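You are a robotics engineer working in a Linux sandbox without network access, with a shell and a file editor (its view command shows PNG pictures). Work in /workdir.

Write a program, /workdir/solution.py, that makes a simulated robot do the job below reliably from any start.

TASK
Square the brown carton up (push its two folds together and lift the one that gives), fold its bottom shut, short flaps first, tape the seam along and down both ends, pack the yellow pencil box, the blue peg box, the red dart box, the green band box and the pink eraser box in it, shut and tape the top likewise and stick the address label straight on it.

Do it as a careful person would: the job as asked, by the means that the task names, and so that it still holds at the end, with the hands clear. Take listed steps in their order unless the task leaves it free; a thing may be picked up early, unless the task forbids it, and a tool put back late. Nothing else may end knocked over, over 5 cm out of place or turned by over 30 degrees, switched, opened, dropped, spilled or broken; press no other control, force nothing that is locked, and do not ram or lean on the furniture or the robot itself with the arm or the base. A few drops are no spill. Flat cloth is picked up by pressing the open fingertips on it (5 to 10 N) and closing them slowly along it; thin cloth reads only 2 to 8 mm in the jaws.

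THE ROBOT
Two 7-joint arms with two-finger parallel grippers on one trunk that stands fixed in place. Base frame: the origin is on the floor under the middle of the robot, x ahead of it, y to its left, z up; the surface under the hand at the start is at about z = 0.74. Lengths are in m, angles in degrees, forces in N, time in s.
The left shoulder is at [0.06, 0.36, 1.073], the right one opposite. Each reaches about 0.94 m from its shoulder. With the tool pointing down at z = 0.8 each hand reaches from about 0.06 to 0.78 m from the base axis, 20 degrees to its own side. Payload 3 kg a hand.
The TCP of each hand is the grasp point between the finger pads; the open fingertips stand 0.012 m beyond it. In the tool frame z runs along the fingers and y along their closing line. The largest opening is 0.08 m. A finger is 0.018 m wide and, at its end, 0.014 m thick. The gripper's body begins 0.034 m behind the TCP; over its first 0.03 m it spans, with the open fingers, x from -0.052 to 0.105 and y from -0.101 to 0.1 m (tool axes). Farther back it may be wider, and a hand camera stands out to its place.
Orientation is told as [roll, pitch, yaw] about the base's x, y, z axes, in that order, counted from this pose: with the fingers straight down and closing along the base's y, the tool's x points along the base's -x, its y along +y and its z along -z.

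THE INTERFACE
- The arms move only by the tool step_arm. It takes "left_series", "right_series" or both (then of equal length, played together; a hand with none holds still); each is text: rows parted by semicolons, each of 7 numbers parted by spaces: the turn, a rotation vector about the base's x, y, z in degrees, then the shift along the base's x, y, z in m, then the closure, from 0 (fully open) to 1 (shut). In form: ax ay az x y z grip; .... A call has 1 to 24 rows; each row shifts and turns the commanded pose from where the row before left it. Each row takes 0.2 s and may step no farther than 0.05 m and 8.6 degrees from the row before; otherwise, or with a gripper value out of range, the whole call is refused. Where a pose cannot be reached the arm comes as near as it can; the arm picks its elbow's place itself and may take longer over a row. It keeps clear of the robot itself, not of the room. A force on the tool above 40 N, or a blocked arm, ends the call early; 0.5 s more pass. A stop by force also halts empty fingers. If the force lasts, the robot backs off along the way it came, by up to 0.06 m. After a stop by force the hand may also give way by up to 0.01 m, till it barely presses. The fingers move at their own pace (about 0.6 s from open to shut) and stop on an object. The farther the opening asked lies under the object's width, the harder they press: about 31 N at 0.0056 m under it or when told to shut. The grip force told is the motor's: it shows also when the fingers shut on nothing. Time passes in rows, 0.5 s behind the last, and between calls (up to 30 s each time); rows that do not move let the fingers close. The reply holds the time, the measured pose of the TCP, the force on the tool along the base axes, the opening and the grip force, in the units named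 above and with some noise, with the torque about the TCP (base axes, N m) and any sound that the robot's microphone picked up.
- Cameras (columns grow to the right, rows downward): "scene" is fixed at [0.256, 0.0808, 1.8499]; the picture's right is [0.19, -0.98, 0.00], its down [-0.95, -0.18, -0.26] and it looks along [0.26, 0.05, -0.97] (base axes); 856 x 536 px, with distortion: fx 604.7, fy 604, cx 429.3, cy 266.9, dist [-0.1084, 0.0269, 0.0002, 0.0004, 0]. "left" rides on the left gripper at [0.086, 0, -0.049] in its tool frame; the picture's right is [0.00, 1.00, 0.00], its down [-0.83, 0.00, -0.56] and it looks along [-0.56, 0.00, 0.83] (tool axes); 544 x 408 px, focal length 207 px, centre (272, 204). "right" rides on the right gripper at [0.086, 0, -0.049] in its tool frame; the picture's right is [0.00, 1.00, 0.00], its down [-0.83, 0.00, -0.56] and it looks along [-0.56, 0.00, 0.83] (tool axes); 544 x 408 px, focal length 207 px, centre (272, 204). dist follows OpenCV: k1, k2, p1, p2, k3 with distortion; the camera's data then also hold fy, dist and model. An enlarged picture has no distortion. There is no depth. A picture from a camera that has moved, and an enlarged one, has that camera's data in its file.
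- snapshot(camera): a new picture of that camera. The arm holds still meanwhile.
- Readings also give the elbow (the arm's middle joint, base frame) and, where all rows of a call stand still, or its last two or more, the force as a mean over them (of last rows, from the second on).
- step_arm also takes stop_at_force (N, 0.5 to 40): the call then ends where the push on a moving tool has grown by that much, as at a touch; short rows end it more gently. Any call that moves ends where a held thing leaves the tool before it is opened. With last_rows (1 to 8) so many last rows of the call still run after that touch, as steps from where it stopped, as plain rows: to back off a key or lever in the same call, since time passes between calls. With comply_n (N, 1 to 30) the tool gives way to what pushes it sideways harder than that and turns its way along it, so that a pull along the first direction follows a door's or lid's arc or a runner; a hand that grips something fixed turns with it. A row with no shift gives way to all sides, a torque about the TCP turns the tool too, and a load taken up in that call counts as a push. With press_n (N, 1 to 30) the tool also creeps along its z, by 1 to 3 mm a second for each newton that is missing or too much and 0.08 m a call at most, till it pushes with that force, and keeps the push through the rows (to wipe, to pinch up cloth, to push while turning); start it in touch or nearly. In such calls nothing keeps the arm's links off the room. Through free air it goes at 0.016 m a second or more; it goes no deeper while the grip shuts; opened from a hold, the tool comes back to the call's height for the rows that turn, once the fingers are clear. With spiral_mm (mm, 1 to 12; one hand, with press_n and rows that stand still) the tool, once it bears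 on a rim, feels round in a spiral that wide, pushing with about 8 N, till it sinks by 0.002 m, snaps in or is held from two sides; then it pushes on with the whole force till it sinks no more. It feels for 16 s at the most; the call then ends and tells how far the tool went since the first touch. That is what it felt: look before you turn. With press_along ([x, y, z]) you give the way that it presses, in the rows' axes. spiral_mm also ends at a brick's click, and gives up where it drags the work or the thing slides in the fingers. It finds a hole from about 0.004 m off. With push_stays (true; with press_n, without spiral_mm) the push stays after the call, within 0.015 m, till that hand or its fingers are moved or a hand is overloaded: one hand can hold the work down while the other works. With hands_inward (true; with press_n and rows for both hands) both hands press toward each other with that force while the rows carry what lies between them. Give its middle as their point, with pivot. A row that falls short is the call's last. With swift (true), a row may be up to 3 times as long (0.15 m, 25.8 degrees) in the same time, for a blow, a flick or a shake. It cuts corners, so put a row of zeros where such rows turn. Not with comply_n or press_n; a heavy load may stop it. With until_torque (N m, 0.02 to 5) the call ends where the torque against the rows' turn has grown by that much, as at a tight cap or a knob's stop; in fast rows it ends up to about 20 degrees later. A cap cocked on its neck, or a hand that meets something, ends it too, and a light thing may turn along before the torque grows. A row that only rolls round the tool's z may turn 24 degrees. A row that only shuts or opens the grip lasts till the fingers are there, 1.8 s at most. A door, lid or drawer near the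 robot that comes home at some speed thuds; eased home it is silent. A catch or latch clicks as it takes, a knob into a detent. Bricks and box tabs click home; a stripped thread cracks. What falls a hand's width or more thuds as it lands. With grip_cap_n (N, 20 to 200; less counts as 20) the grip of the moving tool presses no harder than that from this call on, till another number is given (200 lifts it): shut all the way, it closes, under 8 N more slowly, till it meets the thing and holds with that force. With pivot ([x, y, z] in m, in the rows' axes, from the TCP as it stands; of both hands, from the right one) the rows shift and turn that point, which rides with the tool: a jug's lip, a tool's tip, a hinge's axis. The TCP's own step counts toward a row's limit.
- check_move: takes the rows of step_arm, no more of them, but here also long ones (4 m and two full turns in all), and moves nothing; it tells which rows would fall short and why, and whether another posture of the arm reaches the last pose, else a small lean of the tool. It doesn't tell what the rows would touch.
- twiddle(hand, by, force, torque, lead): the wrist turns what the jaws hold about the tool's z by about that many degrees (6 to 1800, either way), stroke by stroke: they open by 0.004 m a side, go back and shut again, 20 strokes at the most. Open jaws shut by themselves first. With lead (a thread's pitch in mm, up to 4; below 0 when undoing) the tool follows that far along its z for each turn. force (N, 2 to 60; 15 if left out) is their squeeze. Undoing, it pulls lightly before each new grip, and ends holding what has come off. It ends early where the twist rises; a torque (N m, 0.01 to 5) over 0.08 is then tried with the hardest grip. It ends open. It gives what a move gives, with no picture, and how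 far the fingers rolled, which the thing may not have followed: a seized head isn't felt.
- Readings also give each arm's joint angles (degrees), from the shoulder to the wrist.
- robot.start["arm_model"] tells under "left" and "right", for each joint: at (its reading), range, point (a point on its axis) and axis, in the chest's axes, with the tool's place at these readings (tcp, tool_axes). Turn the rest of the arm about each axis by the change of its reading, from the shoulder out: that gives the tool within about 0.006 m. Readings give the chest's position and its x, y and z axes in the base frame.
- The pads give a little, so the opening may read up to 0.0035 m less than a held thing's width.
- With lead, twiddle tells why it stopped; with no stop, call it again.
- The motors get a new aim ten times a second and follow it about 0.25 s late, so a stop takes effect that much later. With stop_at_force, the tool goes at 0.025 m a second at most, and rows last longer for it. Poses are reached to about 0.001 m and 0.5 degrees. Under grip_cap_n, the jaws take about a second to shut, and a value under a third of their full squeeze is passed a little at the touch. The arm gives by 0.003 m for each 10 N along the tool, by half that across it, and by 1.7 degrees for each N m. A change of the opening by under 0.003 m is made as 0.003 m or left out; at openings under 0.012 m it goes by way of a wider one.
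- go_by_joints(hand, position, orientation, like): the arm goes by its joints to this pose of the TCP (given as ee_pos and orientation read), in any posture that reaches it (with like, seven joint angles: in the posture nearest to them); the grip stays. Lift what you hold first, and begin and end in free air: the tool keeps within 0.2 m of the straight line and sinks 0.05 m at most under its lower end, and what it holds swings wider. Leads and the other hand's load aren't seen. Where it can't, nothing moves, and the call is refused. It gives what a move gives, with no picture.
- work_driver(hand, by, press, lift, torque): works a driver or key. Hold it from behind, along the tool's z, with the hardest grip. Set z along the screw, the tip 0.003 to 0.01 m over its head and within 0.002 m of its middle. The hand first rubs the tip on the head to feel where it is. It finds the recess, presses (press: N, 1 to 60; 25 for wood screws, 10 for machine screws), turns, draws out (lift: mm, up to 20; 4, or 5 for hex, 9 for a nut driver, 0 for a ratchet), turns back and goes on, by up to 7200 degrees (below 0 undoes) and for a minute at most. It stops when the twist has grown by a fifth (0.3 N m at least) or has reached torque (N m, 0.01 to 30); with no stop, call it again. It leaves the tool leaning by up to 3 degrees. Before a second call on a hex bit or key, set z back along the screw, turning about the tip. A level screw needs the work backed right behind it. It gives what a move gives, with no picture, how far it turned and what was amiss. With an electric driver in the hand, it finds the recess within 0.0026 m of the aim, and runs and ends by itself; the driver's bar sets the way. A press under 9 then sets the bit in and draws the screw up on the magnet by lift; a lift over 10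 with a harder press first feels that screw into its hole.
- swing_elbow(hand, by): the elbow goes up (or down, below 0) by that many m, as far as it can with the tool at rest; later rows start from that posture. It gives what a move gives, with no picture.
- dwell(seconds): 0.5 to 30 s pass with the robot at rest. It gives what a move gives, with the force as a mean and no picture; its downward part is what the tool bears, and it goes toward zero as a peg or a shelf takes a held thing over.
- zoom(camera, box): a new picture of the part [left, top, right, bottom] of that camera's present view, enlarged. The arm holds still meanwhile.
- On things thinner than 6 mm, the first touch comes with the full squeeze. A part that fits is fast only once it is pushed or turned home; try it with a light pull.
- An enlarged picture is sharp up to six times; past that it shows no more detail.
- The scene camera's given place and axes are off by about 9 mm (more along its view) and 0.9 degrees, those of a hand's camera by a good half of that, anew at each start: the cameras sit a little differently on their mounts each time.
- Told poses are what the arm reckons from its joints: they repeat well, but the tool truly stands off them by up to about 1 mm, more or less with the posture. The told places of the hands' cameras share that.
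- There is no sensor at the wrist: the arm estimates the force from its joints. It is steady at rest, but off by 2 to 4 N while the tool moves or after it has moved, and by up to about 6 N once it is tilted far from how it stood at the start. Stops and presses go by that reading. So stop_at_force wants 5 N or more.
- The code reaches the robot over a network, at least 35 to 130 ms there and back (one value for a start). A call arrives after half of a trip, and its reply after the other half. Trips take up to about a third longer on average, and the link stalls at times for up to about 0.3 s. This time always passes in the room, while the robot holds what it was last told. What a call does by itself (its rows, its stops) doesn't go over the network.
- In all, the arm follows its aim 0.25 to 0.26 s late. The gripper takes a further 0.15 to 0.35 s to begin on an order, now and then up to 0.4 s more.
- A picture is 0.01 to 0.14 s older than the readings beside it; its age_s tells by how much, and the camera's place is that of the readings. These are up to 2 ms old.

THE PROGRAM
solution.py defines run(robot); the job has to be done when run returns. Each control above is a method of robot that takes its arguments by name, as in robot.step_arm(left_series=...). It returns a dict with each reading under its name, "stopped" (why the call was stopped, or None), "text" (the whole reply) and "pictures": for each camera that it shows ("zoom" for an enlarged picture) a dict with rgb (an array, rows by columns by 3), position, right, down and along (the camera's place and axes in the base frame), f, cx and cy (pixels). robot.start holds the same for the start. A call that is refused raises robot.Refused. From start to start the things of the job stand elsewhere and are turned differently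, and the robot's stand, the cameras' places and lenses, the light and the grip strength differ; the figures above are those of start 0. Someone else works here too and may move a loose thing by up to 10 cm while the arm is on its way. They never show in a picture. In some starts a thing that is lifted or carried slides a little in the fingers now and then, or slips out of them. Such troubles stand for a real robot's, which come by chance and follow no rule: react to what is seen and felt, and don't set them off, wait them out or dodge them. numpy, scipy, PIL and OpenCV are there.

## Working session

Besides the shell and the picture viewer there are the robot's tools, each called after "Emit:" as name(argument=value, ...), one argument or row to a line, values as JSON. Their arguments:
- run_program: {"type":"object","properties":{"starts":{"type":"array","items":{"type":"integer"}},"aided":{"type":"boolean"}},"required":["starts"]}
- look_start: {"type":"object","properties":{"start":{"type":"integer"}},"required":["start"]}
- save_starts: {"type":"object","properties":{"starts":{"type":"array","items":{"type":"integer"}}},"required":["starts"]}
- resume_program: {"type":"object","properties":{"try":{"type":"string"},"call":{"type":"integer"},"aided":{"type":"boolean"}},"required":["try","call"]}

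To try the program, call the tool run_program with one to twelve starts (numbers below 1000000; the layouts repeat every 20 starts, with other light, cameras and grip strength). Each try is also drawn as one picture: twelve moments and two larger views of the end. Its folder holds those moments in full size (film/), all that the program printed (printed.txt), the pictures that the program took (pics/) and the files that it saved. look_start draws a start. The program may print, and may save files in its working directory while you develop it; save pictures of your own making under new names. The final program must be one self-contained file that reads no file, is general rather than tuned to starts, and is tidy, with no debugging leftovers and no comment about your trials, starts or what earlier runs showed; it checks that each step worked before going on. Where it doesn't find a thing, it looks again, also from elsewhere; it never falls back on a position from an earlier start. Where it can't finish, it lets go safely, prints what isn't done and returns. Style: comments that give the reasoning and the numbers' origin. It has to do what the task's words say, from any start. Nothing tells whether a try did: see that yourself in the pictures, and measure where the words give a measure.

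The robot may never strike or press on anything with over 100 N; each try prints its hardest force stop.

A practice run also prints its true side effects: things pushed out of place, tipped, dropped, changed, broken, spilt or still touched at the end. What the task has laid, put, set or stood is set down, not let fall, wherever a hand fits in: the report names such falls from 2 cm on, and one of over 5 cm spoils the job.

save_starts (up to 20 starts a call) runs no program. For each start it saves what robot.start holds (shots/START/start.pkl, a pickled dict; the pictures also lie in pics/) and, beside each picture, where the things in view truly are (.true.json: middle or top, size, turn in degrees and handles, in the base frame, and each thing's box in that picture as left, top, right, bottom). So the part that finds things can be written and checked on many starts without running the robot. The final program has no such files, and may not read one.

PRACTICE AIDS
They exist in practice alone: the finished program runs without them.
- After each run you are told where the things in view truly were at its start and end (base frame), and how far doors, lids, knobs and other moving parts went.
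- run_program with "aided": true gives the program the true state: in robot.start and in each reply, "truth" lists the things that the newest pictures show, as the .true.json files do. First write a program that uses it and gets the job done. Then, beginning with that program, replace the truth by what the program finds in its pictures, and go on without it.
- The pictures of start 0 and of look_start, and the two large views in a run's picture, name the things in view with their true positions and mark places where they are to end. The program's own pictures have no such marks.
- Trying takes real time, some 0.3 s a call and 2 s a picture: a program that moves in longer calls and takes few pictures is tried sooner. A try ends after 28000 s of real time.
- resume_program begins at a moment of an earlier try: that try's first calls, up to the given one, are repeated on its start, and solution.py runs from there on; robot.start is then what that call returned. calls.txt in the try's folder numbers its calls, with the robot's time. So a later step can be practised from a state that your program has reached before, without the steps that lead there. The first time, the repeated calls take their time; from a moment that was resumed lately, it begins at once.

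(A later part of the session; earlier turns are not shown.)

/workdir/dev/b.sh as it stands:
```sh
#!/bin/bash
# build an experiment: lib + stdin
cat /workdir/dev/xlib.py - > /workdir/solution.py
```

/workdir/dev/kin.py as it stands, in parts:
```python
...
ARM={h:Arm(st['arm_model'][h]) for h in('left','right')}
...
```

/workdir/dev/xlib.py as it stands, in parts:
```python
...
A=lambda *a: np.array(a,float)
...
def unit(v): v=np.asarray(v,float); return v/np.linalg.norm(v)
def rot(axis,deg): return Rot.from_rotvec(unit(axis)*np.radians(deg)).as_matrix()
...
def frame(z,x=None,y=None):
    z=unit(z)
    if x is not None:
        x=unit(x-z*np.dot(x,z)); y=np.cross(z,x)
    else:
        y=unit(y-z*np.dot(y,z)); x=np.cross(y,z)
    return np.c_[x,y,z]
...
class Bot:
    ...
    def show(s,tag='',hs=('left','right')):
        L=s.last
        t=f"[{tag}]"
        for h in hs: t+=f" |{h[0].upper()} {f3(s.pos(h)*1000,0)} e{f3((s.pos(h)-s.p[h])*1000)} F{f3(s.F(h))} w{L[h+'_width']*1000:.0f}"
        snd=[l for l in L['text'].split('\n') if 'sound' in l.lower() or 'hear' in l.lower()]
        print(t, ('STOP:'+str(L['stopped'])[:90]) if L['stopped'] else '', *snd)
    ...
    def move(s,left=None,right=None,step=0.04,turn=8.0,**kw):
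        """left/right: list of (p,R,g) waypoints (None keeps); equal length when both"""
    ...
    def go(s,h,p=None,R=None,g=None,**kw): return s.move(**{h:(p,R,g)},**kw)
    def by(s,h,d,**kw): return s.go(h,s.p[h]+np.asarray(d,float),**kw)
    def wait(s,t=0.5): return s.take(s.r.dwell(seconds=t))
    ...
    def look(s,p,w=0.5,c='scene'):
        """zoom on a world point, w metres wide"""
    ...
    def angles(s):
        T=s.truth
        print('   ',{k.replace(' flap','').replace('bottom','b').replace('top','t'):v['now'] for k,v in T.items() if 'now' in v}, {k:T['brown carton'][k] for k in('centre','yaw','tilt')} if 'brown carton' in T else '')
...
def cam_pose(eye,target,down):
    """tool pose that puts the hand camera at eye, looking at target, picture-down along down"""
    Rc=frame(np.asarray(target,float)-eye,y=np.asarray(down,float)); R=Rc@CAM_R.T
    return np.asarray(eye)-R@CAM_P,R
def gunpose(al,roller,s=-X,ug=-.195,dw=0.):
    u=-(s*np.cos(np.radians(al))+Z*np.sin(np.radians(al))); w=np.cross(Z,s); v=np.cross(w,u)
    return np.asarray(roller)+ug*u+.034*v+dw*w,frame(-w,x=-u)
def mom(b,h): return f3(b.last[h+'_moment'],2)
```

Emit:
run_program(
  starts=[8],
  aided=true,
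)

```text
start 8: the program ran to its end; ended at 19 s after 16 calls; force stops 0; side effects: kit gun is still touched; picture: runs/016_start8/film.png
truly, at the start (base frame, m): brown carton middle [0.478, 0.02, 0.742], turned -90.0 degrees; yellow pencil box middle [0.41, 0.441, 0.754], turned 4.0 degrees; brown carton inside top [0.438, 0.02, 0.813], turned -90.0 degrees; blue peg box middle [0.413, 0.356, 0.76], turned 4.0 degrees; red dart box middle [0.422, 0.272, 0.755], turned 4.0 degrees; green band box middle [0.521, 0.415, 0.761], turned 4.0 degrees; pink eraser box middle [0.528, 0.315, 0.757], turned 4.0 degrees; address label middle [0.522, -0.485, 0.815], turned -90.0 degrees; brown carton back top flap middle [0.559, -0.12, 0.751], turned to 0.0 degrees (shut 90.0, open 0.0); brown carton front top flap middle [0.559, 0.02, 0.742], turned to 0.0 degrees (shut 90.0, open 0.0); brown carton left top flap middle [0.555, 0.05, 0.748], turned to 0.0 degrees (shut 90.0, open 0.0); brown carton back wall middle [0.478, -0.12, 0.751], turned to 178.0 degrees (shut 90.0, open 0.0); brown carton left wall middle [0.478, 0.05, 0.748], turned to 2.0 degrees (shut 90.0, open 0.0); carton leaflet middle [0.788, -0.055, 0.873], turned -90.0 degrees; brown carton back bottom flap middle [0.397, -0.12, 0.751], turned to 0.0 degrees (shut 90.0, open 0.0); brown carton front bottom flap middle [0.397, 0.02, 0.742], turned to 0.0 degrees (shut 90.0, open 0.0)
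truly, at the end (base frame, m): brown carton middle [0.478, 0.02, 0.742], turned -90.0 degrees; yellow pencil box middle [0.41, 0.441, 0.754], turned 4.0 degrees; brown carton inside top [0.438, 0.02, 0.813], turned -90.0 degrees; blue peg box middle [0.413, 0.356, 0.76], turned 4.0 degrees; red dart box middle [0.422, 0.272, 0.755], turned 4.0 degrees; pink eraser box middle [0.528, 0.315, 0.757], turned 4.0 degrees; address label middle [0.522, -0.485, 0.815], turned -90.0 degrees; red tape gun middle [0.567, -0.024, 0.975], turned 4.0 degrees; brown carton left top flap middle [0.555, 0.05, 0.748], turned to 0.0 degrees (shut 90.0, open 0.0); brown carton left wall middle [0.478, 0.05, 0.748], turned to 2.0 degrees (shut 90.0, open 0.0); brown carton front top flap middle [0.559, 0.02, 0.742], turned to 0.0 degrees (shut 90.0, open 0.0); brown carton left bottom flap middle [0.401, 0.05, 0.748], turned to 0.0 degrees (shut 90.0, open 0.0); brown carton front bottom flap middle [0.397, 0.02, 0.742], turned to 0.0 degrees (shut 90.0, open 0.0); brown carton back top flap middle [0.559, -0.12, 0.751], turned to 0.0 degrees (shut 90.0, open 0.0); brown carton back wall middle [0.478, -0.12, 0.751], turned to 178.0 degrees (shut 90.0, open 0.0); carton leaflet middle [0.788, -0.055, 0.873], turned -90.0 degrees
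truly, parts that move: brown carton back top flap turns from 90 (shut) to 0 (open) degrees: 0 at the start, 0 to 0 on the way, 0 at the end; brown carton front top flap turns from 90 (shut) to 0 (open) degrees: 0 at the start, 0 to 0 on the way, 0 at the end; brown carton left top flap turns from 90 (shut) to 0 (open) degrees: 0 at the start, 0 to 0 on the way, 0 at the end; brown carton back wall turns from 90 (shut) to 0 (open) degrees: 178 at the start, 178 to 178 on the way, 178 at the end; brown carton left wall turns from 90 (shut) to 0 (open) degrees: 2 at the start, 2 to 2 on the way, 2 at the end; brown carton back bottom flap turns from 90 (shut) to 0 (open) degrees: 0 at the start, 0 to 0 on the way, 0 at the end; brown carton front bottom flap turns from 90 (shut) to 0 (open) degrees: 0 at the start, 0 to 0 on the way, 0 at the end; brown carton left bottom flap turns from 90 (shut) to 0 (open) degrees: 0 at the start, 0 to 0 on the way, 0 at the end
[grip] |L (450,250,980) e(0.3,-0.5,0.5) F(1.8,-0.5,-0.3) w80 |R (447,-342,766) e(-0.1,0.0,-0.9) F(-2.2,2.4,2.3) w22 
31.8
[lift] |R (447,-342,806) e(-0.3,-0.3,-0.9) F(-1.8,2.5,-3.0) w22 
(-0.32,0.21,-0.16)
{'name': 'red tape gun', 'centre': [0.504, -0.325, 0.809], 'size': [0.307, 0.125, 0.058], 'yaw': 0.0, 'tilt': 0, 'foot_top_z': [0.779, 0.839], 'handles': [[0.41, -0.342, 0.809]]}
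{'name': 'red tape gun', 'centre': [0.503, -0.233, 1.002], 'size': [0.307, 0.125, 0.058], 'yaw': 0.0, 'tilt': 1, 'foot_top_z': [0.971, 1.033], 'handles': [[0.41, -0.25, 1.003]]}
[up] |R (540,-21,1028) e(0.3,-1.0,0.3) F(0.9,1.5,-5.8) w22 
(0.55,-0.09,0.31) [21.1, 13.8, -4.2, 130.0, 104.4, 80.9, 25.0] [90.6 79.7  0.6] [90. 80.  0.]
[0.5345 0.1017 0.9406] [  0.     -35.8071 -87.3974]
[cam] |L (534,101,940) e(-0.2,-0.8,-0.1) F(1.5,0.5,0.1) w80 |R (540,-21,1028) e(0.1,-0.9,0.6) F(1.5,1.8,-5.3) w22 
{'name': 'red tape gun', 'centre': [0.567, -0.024, 0.975], 'size': [0.307, 0.125, 0.058], 'yaw': 4.0, 'tilt': 91, 'foot_top_z': [0.812, 1.137], 'handles': [[0.534, -0.025, 1.064]]}
```

```bash
cd /workdir; python3 dev/mont.py last 3 640
```

```text
/workdir/runs/016_start8 5 (1920, 960)
```

View /workdir/pics/m.png

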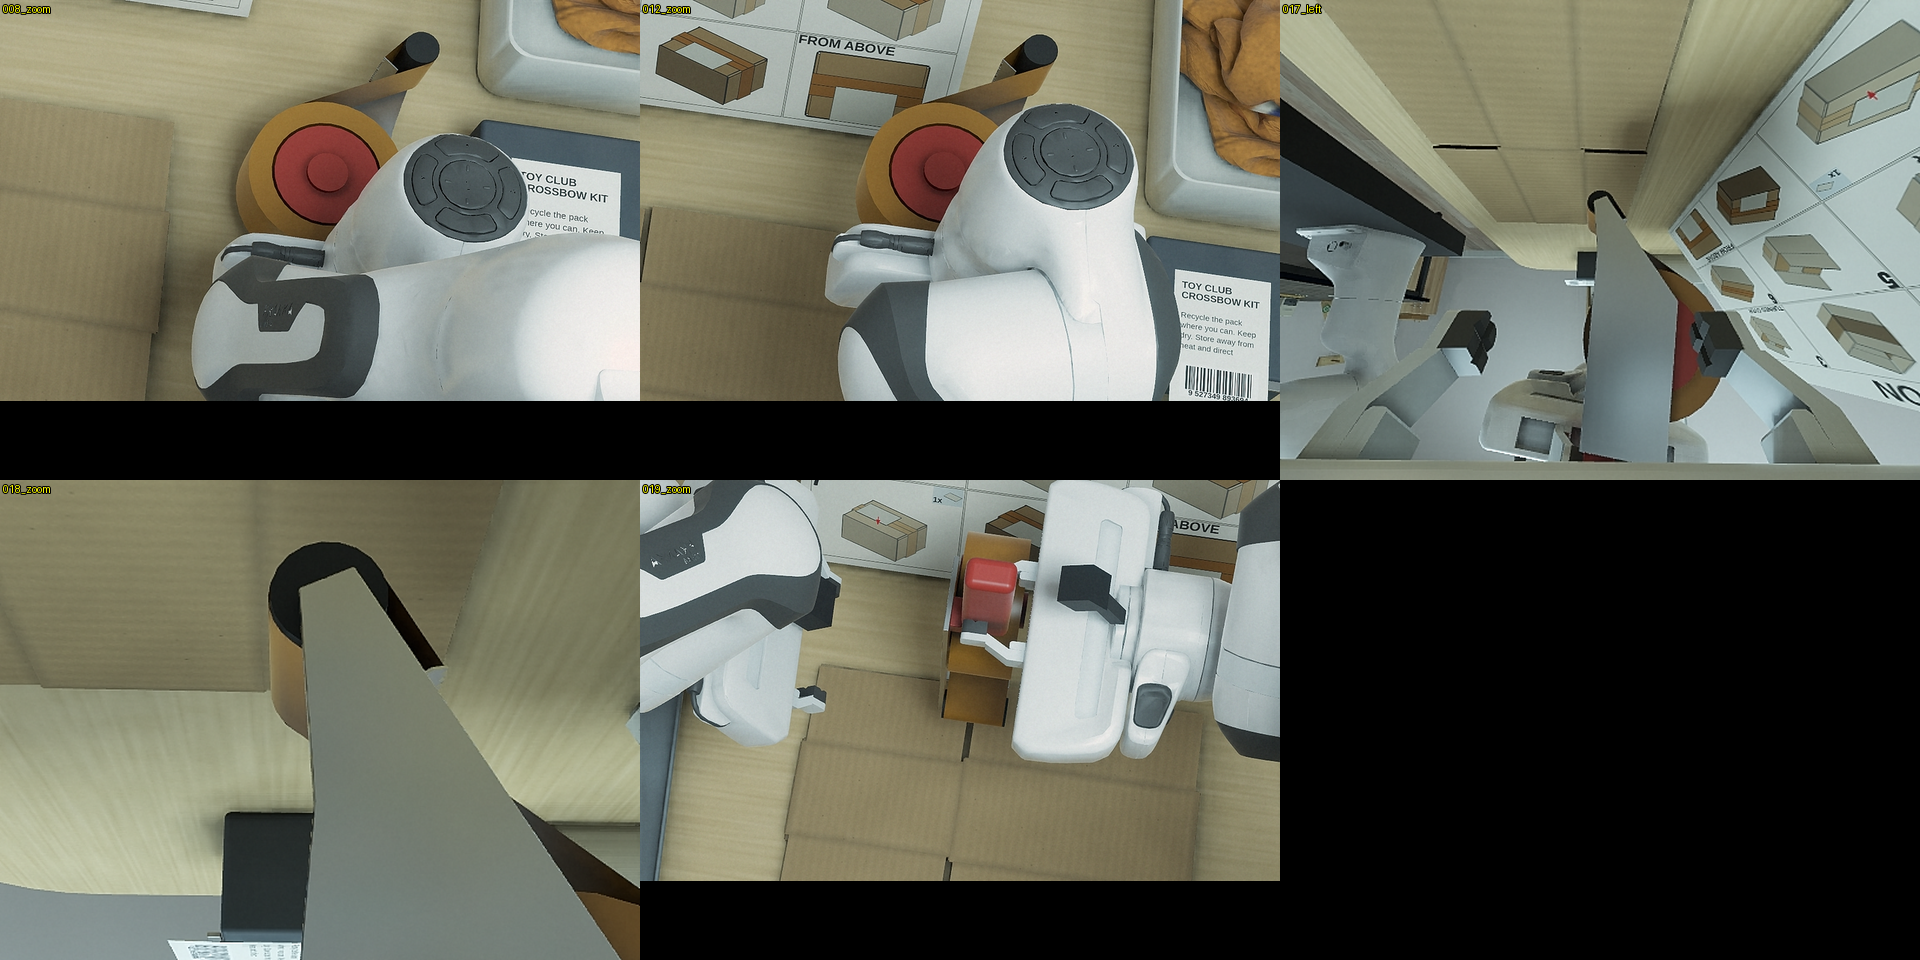

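```bash
cd /workdir; tail -3 runs/016_start8/calls.txt | cut -c1-200; dev/b.sh <<'E'
def run(robot):
    b=Bot(robot); h='right'; y=-.02
    b.move(left=cam_pose(A(.56,.17,.86),A(.5,-.02,.77),Z) if 0 else cam_pose(A(.58,.19,.88),A(.52,-.02,.77),Z))
    def to(al,x,z,look=True,**k):
        b.go(h,*gunpose(al,A(x,y,z)),step=.01,turn=4,**k); b.wait(); b.show((al,x,z),[h]); print('    M',mom(b,h))
        if look: b.look(A(x+.02,y,z+.01),.2,'left'); print('    ',b.truth.get('brown carton',{}).get('centre'),[k for k in b.truth if 'tape' in k])
    to(80,.56,.78,0); to(80,.56,.766,0); to(80,.56,.762); to(80,.53,.762); to(80,.47,.762); to(80,.45,.78); to(80,.43,.763,0); to(110,.43,.763,0); to(130,.43,.765); to(145,.43,.77); to(145,.41,.77);to(145,.39,.79)
    b.look(A(.5,0,.76),.4)
E
```

```text
14 19.3 s snapshot
15 19.4 s zoom
16 19.4 s zoom
```

Emit:
resume_program(
  try="016_start8",
  call=16,
  aided=true,
)

```text
start 8: the program ran to its end; ended at 51 s after 35 calls; force stops 0; side effects: kit gun is still touched; picture: runs/017_start8/film.png
truly, at the start (base frame, m): brown carton middle [0.478, 0.02, 0.742], turned -90.0 degrees; yellow pencil box middle [0.41, 0.441, 0.754], turned 4.0 degrees; brown carton inside top [0.438, 0.02, 0.813], turned -90.0 degrees; blue peg box middle [0.413, 0.356, 0.76], turned 4.0 degrees; red dart box middle [0.422, 0.272, 0.755], turned 4.0 degrees; green band box middle [0.521, 0.415, 0.761], turned 4.0 degrees; pink eraser box middle [0.528, 0.315, 0.757], turned 4.0 degrees; address label middle [0.522, -0.485, 0.815], turned -90.0 degrees; brown carton back top flap middle [0.559, -0.12, 0.751], turned to 0.0 degrees (shut 90.0, open 0.0); brown carton front top flap middle [0.559, 0.02, 0.742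], turned to 0.0 degrees (shut 90.0, open 0.0); brown carton left top flap middle [0.555, 0.05, 0.748], turned to 0.0 degrees (shut 90.0, open 0.0); brown carton back wall middle [0.478, -0.12, 0.751], turned to 178.0 degrees (shut 90.0, open 0.0); brown carton left wall middle [0.478, 0.05, 0.748], turned to 2.0 degrees (shut 90.0, open 0.0); carton leaflet middle [0.788, -0.055, 0.873], turned -90.0 degrees; brown carton back bottom flap middle [0.397, -0.12, 0.751], turned to 0.0 degrees (shut 90.0, open 0.0); brown carton front bottom flap middle [0.397, 0.02, 0.742], turned to 0.0 degrees (shut 90.0, open 0.0)
truly, at the end (base frame, m): brown carton middle [0.477, 0.02, 0.742], turned -90.0 degrees; yellow pencil box middle [0.41, 0.441, 0.754], turned 4.0 degrees; brown carton inside top [0.438, 0.02, 0.813], turned -90.0 degrees; blue peg box middle [0.413, 0.356, 0.76], turned 4.0 degrees; red dart box middle [0.422, 0.272, 0.755], turned 4.0 degrees; green band box middle [0.521, 0.415, 0.761], turned 4.0 degrees; pink eraser box middle [0.528, 0.315, 0.757], turned 4.0 degrees; address label middle [0.522, -0.485, 0.815], turned -90.0 degrees; red tape gun middle [0.532, -0.024, 0.833], turned -178.0 degrees; brown carton left top flap middle [0.555, 0.05, 0.748], turned to 0.2 degrees (shut 90.0, open 0.0); brown carton front top flap middle [0.559, 0.02, 0.742], turned to 0.2 degrees (shut 90.0, open 0.0); brown carton left wall middle [0.477, 0.05, 0.748], turned to 2.0 degrees (shut 90.0, open 0.0); brown carton back top flap middle [0.559, -0.12, 0.75], turned to 0.4 degrees (shut 90.0, open 0.0); brown carton back wall middle [0.478, -0.12, 0.75], turned to 178.0 degrees (shut 90.0, open 0.0); brown carton left bottom flap middle [0.4, 0.05, 0.748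], turned to 0.1 degrees (shut 90.0, open 0.0); carton leaflet middle [0.788, -0.055, 0.873], turned -90.0 degrees
truly, parts that move: brown carton back top flap turns from 90 (shut) to 0 (open) degrees: 0 at the start, 0 to 0.6 on the way, 0.4 at the end; brown carton front top flap turns from 90 (shut) to 0 (open) degrees: 0 at the start, 0 to 0.2 on the way, 0.2 at the end; brown carton left top flap turns from 90 (shut) to 0 (open) degrees: 0 at the start, 0 to 0.3 on the way, 0.2 at the end; brown carton back wall turns from 90 (shut) to 0 (open) degrees: 178 at the start, 178 to 178 on the way, 178 at the end; brown carton left wall turns from 90 (shut) to 0 (open) degrees: 2 at the start, 2 to 2 on the way, 2 at the end; brown carton back bottom flap turns from 90 (shut) to 0 (open) degrees: 0 at the start, 0 to 0 on the way, 0 at the end; brown carton front bottom flap turns from 90 (shut) to 0 (open) degrees: 0 at the start, 0 to 0.2 on the way, 0.2 at the end; brown carton left bottom flap turns from 90 (shut) to 0 (open) degrees: 0 at the start, 0 to 0.2 on the way, 0.1 at the end
[(80, 0.56, 0.78)] |R (560,-19,978) e(0.1,0.8,-0.1) F(1.1,0.7,-4.6) w22 
    M (0.49,0.09,0.42)
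[(80, 0.56, 0.766)] |R (559,-19,965) e(-0.2,1.3,1.5) F(1.3,1.9,3.4) w22 
    M (0.44,0.07,0.45)
[(80, 0.56, 0.762)] |R (560,-19,965) e(0.3,1.2,5.2) F(0.4,2.0,12.4) w22 
    M (0.35,0.24,0.44)
     [0.478, 0.02, 0.742] ['red tape gun']
[(80, 0.53, 0.762)] |R (531,-19,966) e(1.1,1.3,5.6) F(3.2,2.5,10.9) w22 
    M (0.59,-0.43,0.37)
     [0.478, 0.02, 0.742] ['red tape gun']
[(80, 0.47, 0.762)] |R (471,-19,966) e(1.1,1.2,5.7) F(1.9,2.3,14.5) w22 
    M (0.38,-0.23,0.25)
     [0.478, 0.02, 0.742] ['red tape gun']
[(80, 0.45, 0.78)] |R (449,-20,978) e(-0.3,0.5,-0.2) F(1.9,0.9,-6.2) w22 
    M (0.85,0.12,0.33)
     [0.478, 0.02, 0.742] ['red tape gun']
[(80, 0.43, 0.763)] |R (431,-19,966) e(1.3,0.9,4.9) F(3.2,2.0,8.9) w22 
    M (0.42,-0.39,0.38)
[(110, 0.43, 0.763)] |R (528,-19,935) e(-0.5,0.6,0.3) F(1.5,2.5,-2.1) w22 
    M (0.32,0.11,0.39)
[(130, 0.43, 0.765)] |R (581,-19,894) e(-0.3,0.9,1.0) F(1.6,2.7,1.4) w22 
    M (0.50,0.07,0.43)
     [0.478, 0.02, 0.742] ['red tape gun']
[(145, 0.43, 0.77)] |R (610,-19,861) e(1.2,1.4,7.2) F(2.7,3.1,14.6) w27 
    M (0.58,1.17,0.57)
     [0.478, 0.02, 0.742] ['red tape gun']
[(145, 0.41, 0.77)] |R (596,-19,868) e(6.6,1.3,14.0) F(13.4,3.3,26.6) w25 
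    M (0.87,0.71,0.32)
     [0.478, 0.02, 0.742] ['red tape gun']
[(145, 0.39, 0.79)] |R (569,-19,875) e(-0.6,0.8,0.9) F(1.4,3.1,1.2) w23 
    M (0.65,0.28,0.36)
     [0.477, 0.02, 0.742] ['red tape gun']
```

```bash
cd /workdir; python3 dev/mont.py last 3 600
```

```text
/workdir/runs/017_start8 11 (1800, 1800)
```

View /workdir/pics/m.png

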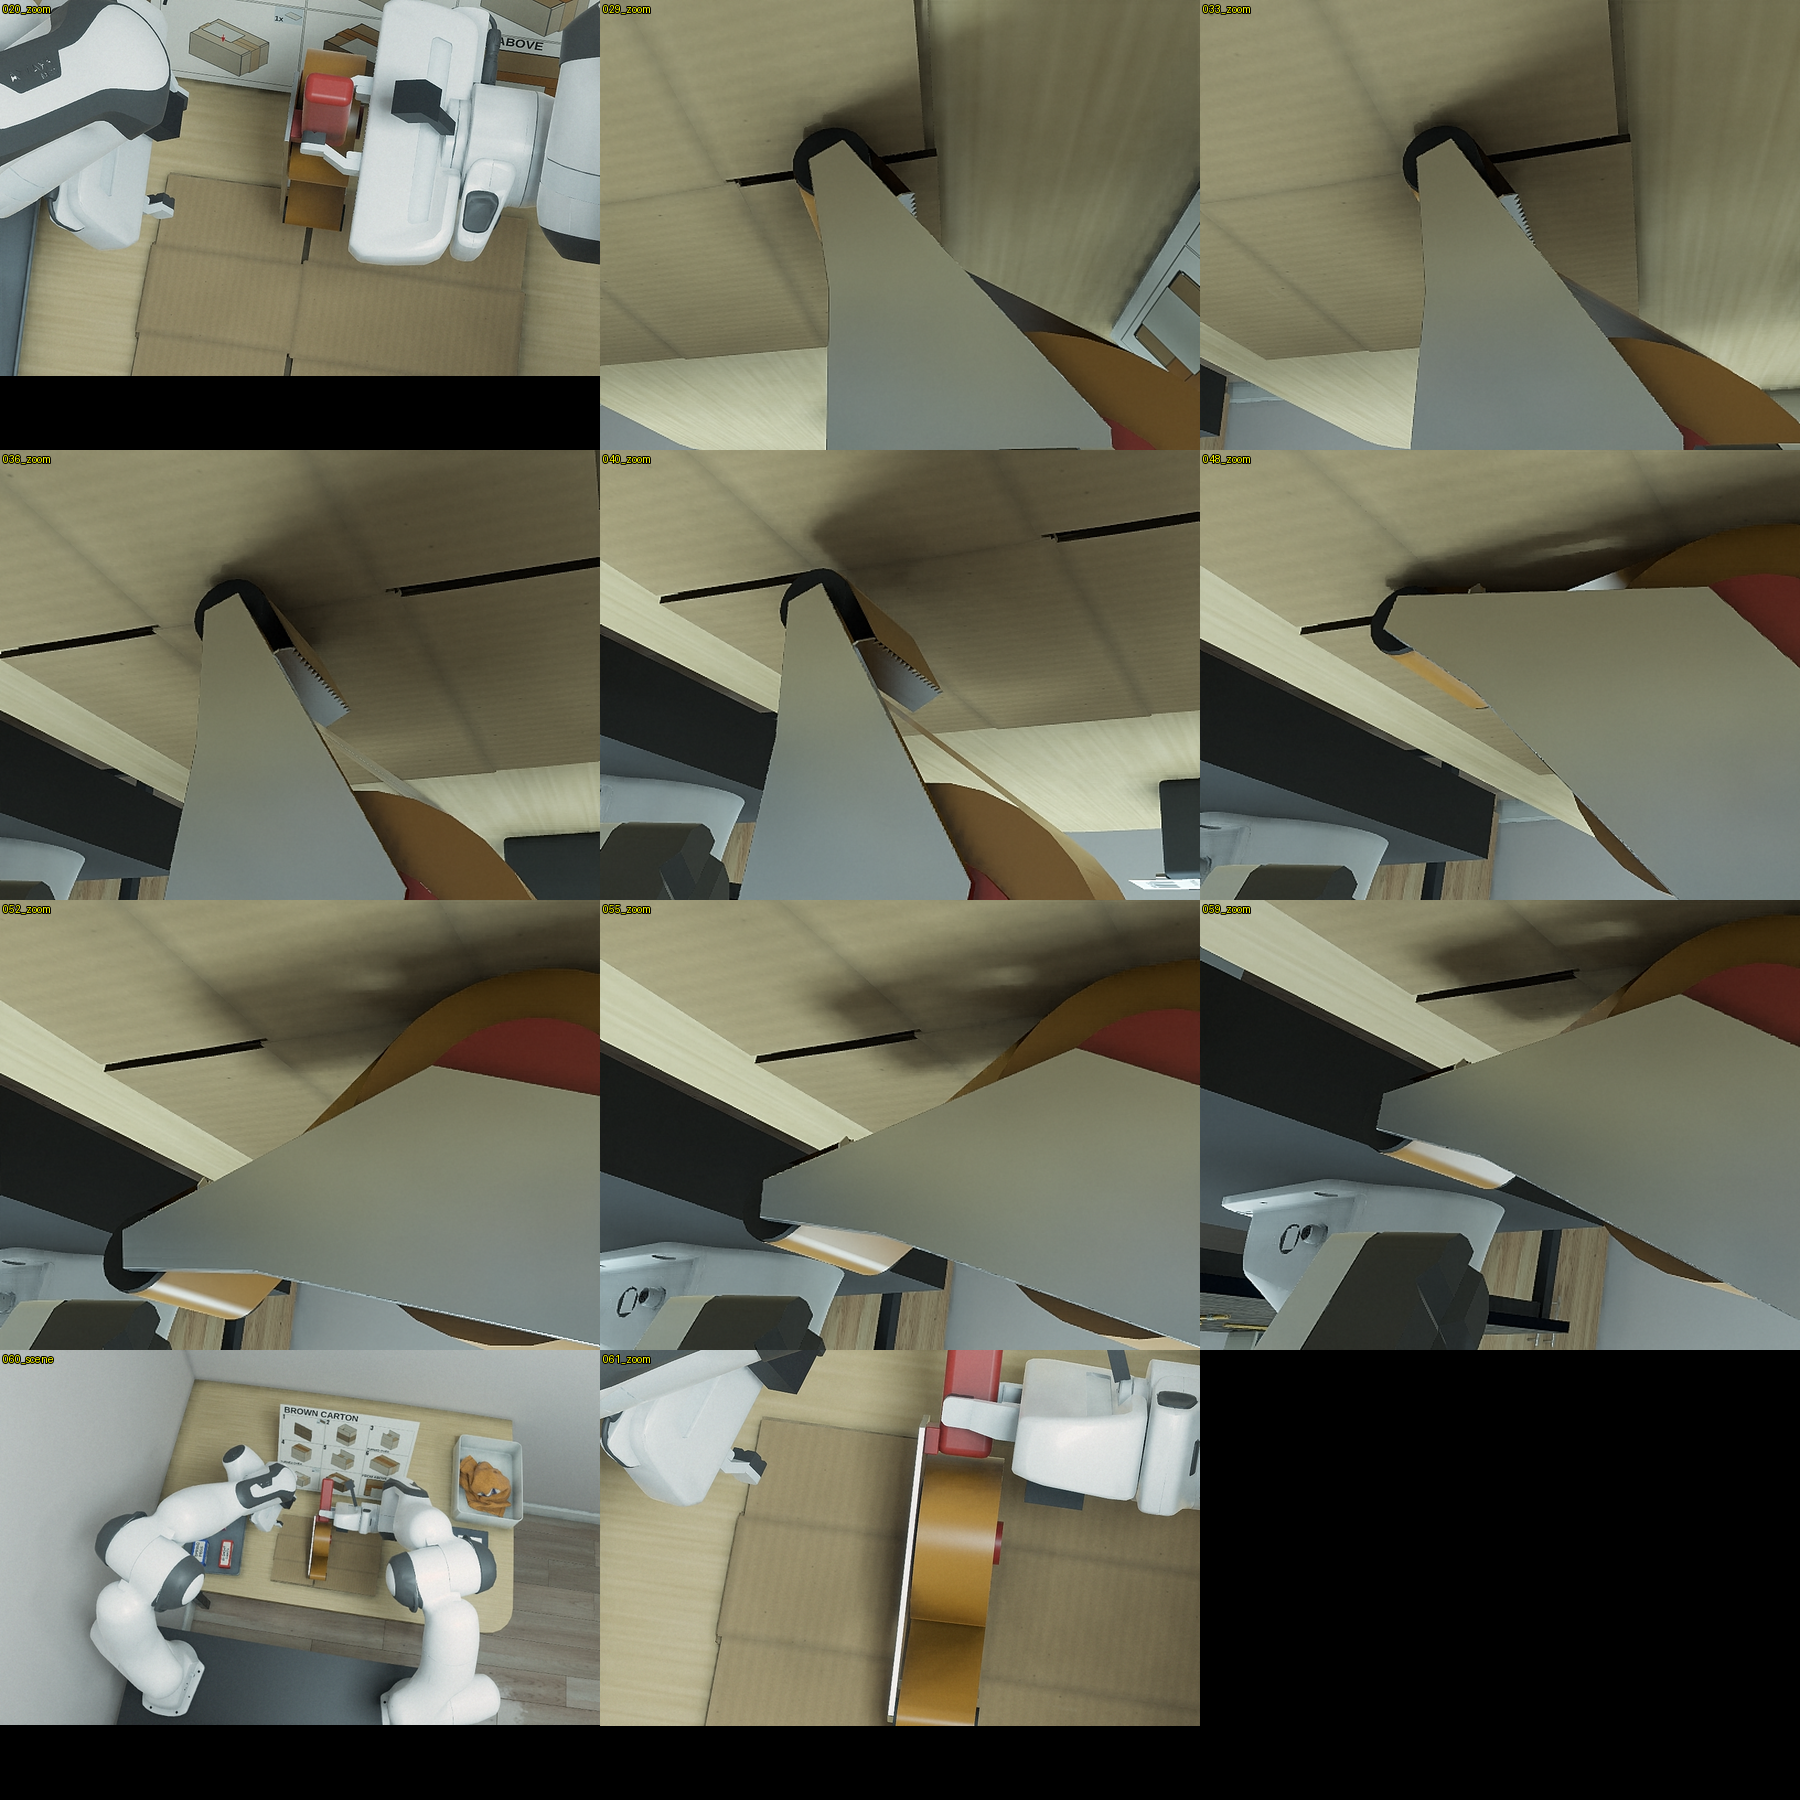

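```bash
cd /workdir
cat > dev/st1.py <<'E'
T0=.74
def handR(side,n,tau,pitch=0):
    """side +1: hand on the +n side, leaning out by tau, camera inward; then pitched about n"""
    t=np.radians(tau); z=-side*n*np.sin(t)-Z*np.cos(t)
    return rot(n,pitch)@frame(z,x=-side*n*np.cos(t)+Z*np.sin(t))
TIP=A(.009,0,.012)
def square(b,M,e,log=True):
    """M: front/right joint on the table, e: unit along the carton toward the left fold"""
    t=.0035; n=-e
    def st(th,ps,pre,tl=10,tr=0,dz=0):
        th,ps=np.radians([th,ps]); o=t*max(np.sin(ps),np.sin(th-ps))
        L=M+e*(.2*np.cos(ps)+o-pre)+Z*(.0041+.2*np.sin(ps)+dz); R=M-e*(.14*np.cos(th-ps)+o-pre)+Z*(-.0028+.14*np.sin(th-ps)+dz)
        Q=handR(-1,n,tl); P=handR(1,n,tr)
        return (L-Q@TIP,Q,.3),(R-P@TIP,P,.3)
    def to(*a,**k):
        l,r=st(*a,**k); b.move(left=l,right=r,step=.015)
    def dia(th,**k): return st(th,th/2,0,tl=max(10,th/2-15),tr=max(0,th/2-15),dz=.002,**k)
    l,r=st(2,0,-.005,dz=.08); b.move(left=l,right=r)
    to(2,0,-.005,dz=.012); to(2,0,-.005); to(2,0,.01); b.show('push'); to(10,8,.01); to(16,14,.002); to(24,16,.001,dz=.002); to(32,18,0,dz=.002); b.show(32)
    ls,rs=zip(*[dia(a) for a in np.linspace(32,143,26)[1:]]); b.move(left=list(ls),right=list(rs),step=.015); b.show(143)
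def tumble(b,c0,n0,c1,n1,g0,grip,turn=90,tau=68,half=.0735,pre=.004,lift=.035,Rw=np.eye(3),g=.35):
    """c0/c1: a body point before/after; grip: offset of the grip point from it before"""
    yaw=np.degrees(np.arctan2(np.cross(n0,n1)[2],n0@n1))
    def st(f,pre,up=0):
        Q=rot(Z,yaw*f)@rot(n0,turn*f); c=c0+(c1-c0)*f+Z*(up+lift*np.sin(np.pi*f)**.7); o=[]
        for side in(-1,1):
            R=Q@Rw@handR(side,n0,tau,g0); p=c+Q@Rw@(grip+side*n0*(half-pre)); o.append((p-R@TIP,R,g))
        return o
    def to(*a,step=.015,**k):
        l,r=st(*a,**k); b.move(left=l,right=r,step=step)
    to(0,-.035,up=.05,step=.04); to(0,-.02); to(0,pre,step=.006); b.show('press')
    ls,rs=zip(*[st(f,pre,.006) for f in np.linspace(0,1,15)]); b.move(left=list(ls),right=list(rs),step=.015); b.show('turned')
    to(1,pre,.001,step=.003); b.show('down'); to(1,-.02,.001,step=.008); to(1,-.04,.05,step=.03)
E
cat dev/st1.py - <<'E' | dev/b.sh
def run(robot):
    b=Bot(robot); C=A(.478,-.06,.86)
    square(b,A(.478,-.08,T0),Y); b.look(C,.6); b.angles()
    for i in range(3):
        b.by('right',A(0,-.025,0),step=.005); b.show('off'); b.look(C,.6); b.angles()
    b.by('left',A(0,.05,0),step=.01); b.look(C,.6); b.angles(); print({k:v['centre'] for k,v in b.truth.items() if 'wall' in k},b.last['left_joint angles'],b.last['right_joint angles'])
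E
```

```text
(no output)
```

Emit:
run_program(
  starts=[8],
  aided=true,
)

```text
start 8: the program ran to its end; ended at 22 s after 19 calls; force stops 0; side effects: none; picture: runs/018_start8/film.png
truly, at the start (base frame, m): brown carton middle [0.478, 0.02, 0.742], turned -90.0 degrees; yellow pencil box middle [0.41, 0.441, 0.754], turned 4.0 degrees; brown carton inside top [0.438, 0.02, 0.813], turned -90.0 degrees; blue peg box middle [0.413, 0.356, 0.76], turned 4.0 degrees; red dart box middle [0.422, 0.272, 0.755], turned 4.0 degrees; green band box middle [0.521, 0.415, 0.761], turned 4.0 degrees; pink eraser box middle [0.528, 0.315, 0.757], turned 4.0 degrees; address label middle [0.522, -0.485, 0.815], turned -90.0 degrees; brown carton back top flap middle [0.559, -0.12, 0.751], turned to 0.0 degrees (shut 90.0, open 0.0); brown carton front top flap middle [0.559, 0.02, 0.742], turned to 0.0 degrees (shut 90.0, open 0.0); brown carton left top flap middle [0.555, 0.05, 0.748], turned to 0.0 degrees (shut 90.0, open 0.0); brown carton back wall middle [0.478, -0.12, 0.751], turned to 178.0 degrees (shut 90.0, open 0.0); brown carton left wall middle [0.478, 0.05, 0.748], turned to 2.0 degrees (shut 90.0, open 0.0); carton leaflet middle [0.788, -0.055, 0.873], turned -90.0 degrees; brown carton back bottom flap middle [0.397, -0.12, 0.751], turned to 0.0 degrees (shut 90.0, open 0.0); brown carton front bottom flap middle [0.397, 0.02, 0.742], turned to 0.0 degrees (shut 90.0, open 0.0)
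truly, at the end (base frame, m): brown carton middle [0.479, -0.032, 0.84], turned -90.0 degrees; yellow pencil box middle [0.41, 0.441, 0.754], turned 4.0 degrees; blue peg box middle [0.413, 0.356, 0.76], turned 4.0 degrees; red dart box middle [0.422, 0.272, 0.755], turned 4.0 degrees; green band box middle [0.521, 0.415, 0.761], turned 4.0 degrees; pink eraser box middle [0.528, 0.315, 0.757], turned 4.0 degrees; brown carton back wall middle [0.478, -0.175, 0.841], turned to 104.0 degrees (shut 90.0, open 0.0); brown carton back bottom flap middle [0.397, -0.175, 0.841], turned to 0.0 degrees (shut 90.0, open 0.0); brown carton back top flap middle [0.56, -0.176, 0.841], turned to 0.0 degrees (shut 90.0, open 0.0); brown carton left wall middle [0.479, -0.079, 0.94], turned to 76.0 degrees (shut 90.0, open 0.0); brown carton front bottom flap middle [0.398, -0.031, 0.84], turned to 0.1 degrees (shut 90.0, open 0.0); brown carton front top flap middle [0.56, -0.032, 0.84], turned to 0.1 degrees (shut 90.0, open 0.0); brown carton left bottom flap middle [0.401, -0.079, 0.94], turned to 0.0 degrees (shut 90.0, open 0.0); red tape gun middle [0.504, -0.324, 0.769], turned 0.0 degrees; brown carton left top flap middle [0.556, -0.08, 0.94], turned to 0.0 degrees (shut 90.0, open 0.0); brown carton right wall middle [0.478, -0.128, 0.742], turned to 76.0 degrees (shut 90.0, open 0.0)
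truly, parts that move: brown carton back top flap turns from 90 (shut) to 0 (open) degrees: 0 at the start, 0 to 0 on the way, 0 at the end; brown carton front top flap turns from 90 (shut) to 0 (open) degrees: 0 at the start, 0 to 0.1 on the way, 0.1 at the end; brown carton left top flap turns from 90 (shut) to 0 (open) degrees: 0 at the start, 0 to 0 on the way, 0 at the end; brown carton back wall turns from 90 (shut) to 0 (open) degrees: 178 at the start, 45 to 178 on the way, 104 at the end; brown carton left wall turns from 90 (shut) to 0 (open) degrees: 2 at the start, 2 to 135 on the way, 76 at the end; brown carton back bottom flap turns from 90 (shut) to 0 (open) degrees: 0 at the start, 0 to 0 on the way, 0 at the end; brown carton front bottom flap turns from 90 (shut) to 0 (open) degrees: 0 at the start, 0 to 0.1 on the way, 0.1 at the end; brown carton left bottom flap turns from 90 (shut) to 0 (open) degrees: 0 at the start, 0 to 0 on the way, 0 at the end
[push] |L (478,130,755) e(0.5,9.1,0.2) F(1.8,24.3,1.0) w56 |R (478,-228,753) e(-0.3,-9.0,-1.3) F(-1.6,-25.3,3.4) w56 
[32] |L (478,127,817) e(0.0,4.4,-0.9) F(2.2,11.7,-0.4) w56 |R (477,-229,783) e(-0.6,-3.5,-1.9) F(0.7,-8.8,-0.5) w56 
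[143] |L (479,5,937) e(0.9,3.1,1.9) F(0.8,8.0,4.2) w56 |R (479,-146,872) e(1.1,-3.6,0.9) F(1.6,-7.3,2.5) w56 
    {'left wall': 135.0, 'right wall': 135.0, 'back wall': 45.0, 'left b': 0.0, 'left t': 0.0, 'right b': -0.0, 'right t': 0.0, 'back b': 0.0} {'centre': [0.479, -0.032, 0.838], 'yaw': -90.0, 'tilt': 77}
[off] |L (479,3,937) e(0.6,1.2,2.0) F(1.4,2.8,4.3) w56 |R (478,-168,870) e(0.2,-0.1,-0.9) F(1.8,-0.9,0.8) w56 
    {'back wall': 57.0, 'left wall': 123.0, 'right wall': 123.0, 'back b': 0.0, 'back t': 0.0, 'left b': 0.0, 'left t': 0.0, 'right b': -0.0} {'centre': [0.479, -0.034, 0.839], 'yaw': -90.0, 'tilt': 78}
[off] |L (478,2,935) e(0.1,0.3,-0.3) F(1.2,-0.1,0.6) w56 |R (478,-192,870) e(-0.3,0.6,-0.7) F(0.4,1.8,-1.0) w56 
    {'back wall': 102.1, 'back b': -0.0, 'back t': -0.0, 'left wall': 77.9, 'left b': 0.0, 'left t': 0.0, 'front b': 0.1, 'front t': 0.1} {'centre': [0.479, -0.035, 0.841], 'yaw': -90.0, 'tilt': 78}
[off] |L (478,2,935) e(0.3,0.6,-0.2) F(1.2,0.0,0.7) w56 |R (478,-218,870) e(0.5,0.0,-1.0) F(1.4,2.3,0.8) w56 
    {'back wall': 102.1, 'left wall': 77.9, 'back t': 0.0, 'back b': 0.0, 'left b': 0.0, 'left t': 0.0, 'front b': 0.1, 'front t': 0.1} {'centre': [0.479, -0.035, 0.841], 'yaw': -90.0, 'tilt': 78}
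    {'back wall': 104.0, 'back b': 0.0, 'back t': 0.0, 'left wall': 76.0, 'front b': 0.1, 'front t': 0.1, 'left b': 0.0} {'centre': [0.479, -0.032, 0.84], 'yaw': -90.0, 'tilt': 76}
{'back wall': [0.478, -0.175, 0.841], 'left wall': [0.479, -0.079, 0.94]} [-4.5, 7.2, 30.6, 140.1, 87.6, 45.4, 41.9] [-18.3, 12.3, 20.4, 144.5, 73.8, 55.2, 29.7]
```

```bash
cd /workdir; python3 dev/mont.py last 3 500
```

```text
/workdir/runs/018_start8 5 (1500, 626)
```

View /workdir/pics/m.png

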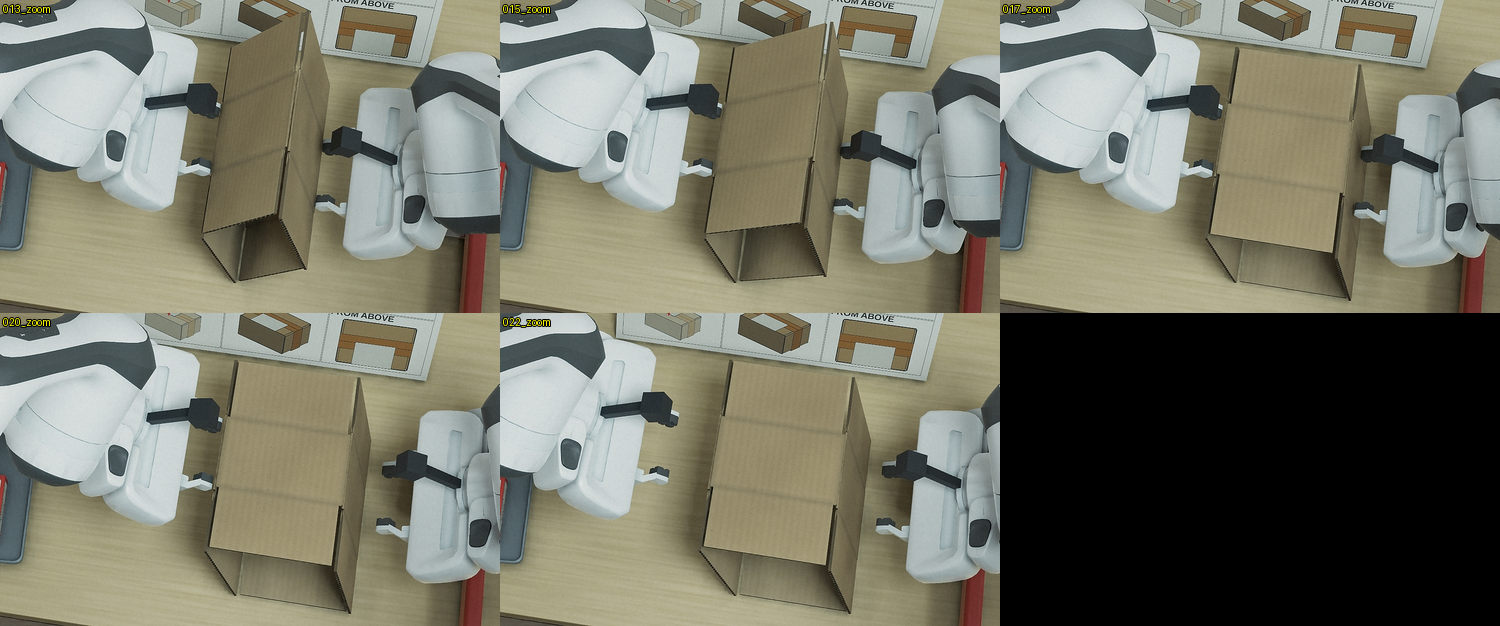

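```bash
cd /workdir; python3 - <<'E'
import re
s=open('dev/st1.py').read()
s=s[:s.index('def tumble')]+'''
def cframe(n,up):
    """carton frame: columns s (along the seam), n (across, to the right hand), up"""
    n=unit(n); up=unit(up-n*(up@n)); return np.c_[np.cross(n,up),n,up]
def azn(a): a=np.radians(a); return A(-np.sin(a),-np.cos(a),0)
def tumble(b,c0,B0,c1,B1,g0,grip=A(0,0,0),tau=68,half=.0735,pre=.004,lift=.035,g=.35):
    """c0,B0 / c1,B1: pose before/after (column 1 = press axis); grip: world offset of the grip point before"""
    w=Rot.from_matrix(B1@B0.T).as_rotvec(); n0=B0[:,1]; nh=unit(n0*A(1,1,0)); Rw=cframe(n0,Z)@cframe(nh,Z).T
    def st(f,pre,up=0):
        Q=Rot.from_rotvec(w*f).as_matrix(); c=c0+(c1-c0)*f+Z*(up+lift*abs(np.sin(np.pi*f))**.7); o=[]
        for side in(-1,1):
            R=Q@Rw@handR(side,nh,tau,g0); p=c+Q@(grip+side*n0*(half-pre)); o.append((p-R@TIP,R,g))
        return o
    def to(*a,step=.015,**k):
        l,r=st(*a,**k); b.move(left=l,right=r,step=step)
    to(0,-.04,up=.03,step=.04); to(0,-.015); to(0,pre,step=.006); b.show('press')
    ls,rs=zip(*[st(f,pre,.006) for f in np.linspace(0,1,15)]); b.move(left=list(ls),right=list(rs),step=.015); b.show('turned')
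    to(1,pre,.001,step=.003); b.show('down'); to(1,-.02,.001,step=.008); to(1,-.04,.05,step=.03)
def walls(b): print('   ',{k.replace('bottom','b').replace('top','t'):v['centre'] for k,v in b.truth.items() if 'wall' in k or k=='brown carton'})
def joints(b): print('   q',b.last['left_joint angles'],b.last['right_joint angles'])
'''
open('dev/st1.py','w').write(s)
E
cat dev/st1.py - <<'E' | dev/b.sh
def run(robot):
    b=Bot(robot); C=A(.5,-.03,.86)
    n0=rot(X,-14)@-Y
    tumble(b,A(.478,-.1035,.84),cframe(n0,-X),A(.5,-.02,T0+.1155),cframe(azn(30),Z),45,half=.0714); joints(b)
    b.look(C,.6); b.angles(); walls(b)
E
```

```text
(no output)
```

Emit:
resume_program(
  try="018_start8",
  call=19,
  aided=true,
)

```text
start 8: the program ran to its end; ended at 35 s after 9 calls; force stops 2, the hardest at 40 N; side effects: none; picture: runs/019_start8/film.png
truly, at the start (base frame, m): brown carton middle [0.478, 0.02, 0.742], turned -90.0 degrees; yellow pencil box middle [0.41, 0.441, 0.754], turned 4.0 degrees; brown carton inside top [0.438, 0.02, 0.813], turned -90.0 degrees; blue peg box middle [0.413, 0.356, 0.76], turned 4.0 degrees; red dart box middle [0.422, 0.272, 0.755], turned 4.0 degrees; green band box middle [0.521, 0.415, 0.761], turned 4.0 degrees; pink eraser box middle [0.528, 0.315, 0.757], turned 4.0 degrees; address label middle [0.522, -0.485, 0.815], turned -90.0 degrees; brown carton back top flap middle [0.559, -0.12, 0.751], turned to 0.0 degrees (shut 90.0, open 0.0); brown carton front top flap middle [0.559, 0.02, 0.742], turned to 0.0 degrees (shut 90.0, open 0.0); brown carton left top flap middle [0.555, 0.05, 0.748], turned to 0.0 degrees (shut 90.0, open 0.0); brown carton back wall middle [0.478, -0.12, 0.751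], turned to 178.0 degrees (shut 90.0, open 0.0); brown carton left wall middle [0.478, 0.05, 0.748], turned to 2.0 degrees (shut 90.0, open 0.0); carton leaflet middle [0.788, -0.055, 0.873], turned -90.0 degrees; brown carton back bottom flap middle [0.397, -0.12, 0.751], turned to 0.0 degrees (shut 90.0, open 0.0); brown carton front bottom flap middle [0.397, 0.02, 0.742], turned to 0.0 degrees (shut 90.0, open 0.0)
truly, at the end (base frame, m): brown carton middle [0.473, 0.025, 0.816], turned -105.0 degrees; yellow pencil box middle [0.41, 0.441, 0.754], turned 4.0 degrees; brown carton inside top [0.421, -0.016, 0.865], turned -105.0 degrees; blue peg box middle [0.413, 0.356, 0.76], turned 4.0 degrees; red dart box middle [0.422, 0.272, 0.755], turned 4.0 degrees; green band box middle [0.521, 0.415, 0.761], turned 4.0 degrees; pink eraser box middle [0.528, 0.315, 0.757], turned 4.0 degrees; address label middle [0.522, -0.485, 0.815], turned -90.0 degrees; brown carton back wall middle [0.435, -0.113, 0.819], turned to 132.3 degrees (shut 90.0, open 0.0); brown carton left top flap middle [0.546, 0.001, 0.893], turned to 0.0 degrees (shut 90.0, open 0.0); brown carton left wall middle [0.472, 0.021, 0.893], turned to 47.7 degrees (shut 90.0, open 0.0); brown carton back top flap middle [0.514, -0.134, 0.819], turned to -0.0 degrees (shut 90.0, open 0.0); brown carton back bottom flap middle [0.357, -0.091, 0.819], turned to -0.0 degrees (shut 90.0, open 0.0); brown carton front top flap middle [0.551, 0.004, 0.816], turned to 0.1 degrees (shut 90.0, open 0.0); brown carton left bottom flap middle [0.397, 0.042, 0.893], turned to 0.0 degrees (shut 90.0, open 0.0); brown carton right bottom flap middle [0.361, -0.088, 0.742], turned to 0.3 degrees (shut 90.0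, open 0.0)
truly, parts that move: brown carton back top flap turns from 90 (shut) to 0 (open) degrees: 0 at the start, 0 to 0 on the way, -0 at the end; brown carton front top flap turns from 90 (shut) to 0 (open) degrees: 0 at the start, 0 to 0.1 on the way, 0.1 at the end; brown carton left top flap turns from 90 (shut) to 0 (open) degrees: 0 at the start, 0 to 0 on the way, 0 at the end; brown carton back wall turns from 90 (shut) to 0 (open) degrees: 178 at the start, 45 to 178 on the way, 132.3 at the end; brown carton left wall turns from 90 (shut) to 0 (open) degrees: 2 at the start, 2 to 135 on the way, 47.7 at the end; brown carton back bottom flap turns from 90 (shut) to 0 (open) degrees: 0 at the start, 0 to 0 on the way, -0 at the end; brown carton front bottom flap turns from 90 (shut) to 0 (open) degrees: 0 at the start, 0 to 0.1 on the way, 0.1 at the end; brown carton left bottom flap turns from 90 (shut) to 0 (open) degrees: 0 at the start, 0 to 0 on the way, 0 at the end
[press] |L (480,-22,818) e(0.0,0.0,0.0) F(0.2,2.7,1.6) w52 |R (480,-186,858) e(0.0,0.0,0.0) F(-0.5,0.3,-1.4) w52 STOP:stopped in row 5 (left hand): the force on the tool passed its limit at 40 N (the readings
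[turned] |L (540,54,859) e(1.7,1.7,0.4) F(2.5,4.2,-0.6) w52 |R (457,-91,860) e(0.1,-1.4,0.9) F(-1.1,-2.0,1.0) w52 
[down] |L (540,55,854) e(1.5,2.3,0.4) F(2.5,4.2,-0.1) w52 |R (457,-90,855) e(0.0,-0.9,0.8) F(-3.6,-0.2,2.3) w52 
   q [-1.7, 44.3, 14.8, 93.3, 45.7, 95.9, 85.8] [-17.1, 7.0, 29.1, 155.6, 109.5, 64.2, 63.7]
    {'back wall': 132.3, 'left t': 0.0, 'left wall': 47.7, 'back t': -0.0, 'back b': -0.0, 'front t': 0.1, 'left b': 0.0, 'right b': 0.3} {'centre': [0.473, 0.025, 0.816], 'yaw': -105.0, 'tilt': 48}
    {'brown carton': [0.473, 0.025, 0.816], 'back wall': [0.435, -0.113, 0.819], 'left wall': [0.472, 0.021, 0.893]}
```

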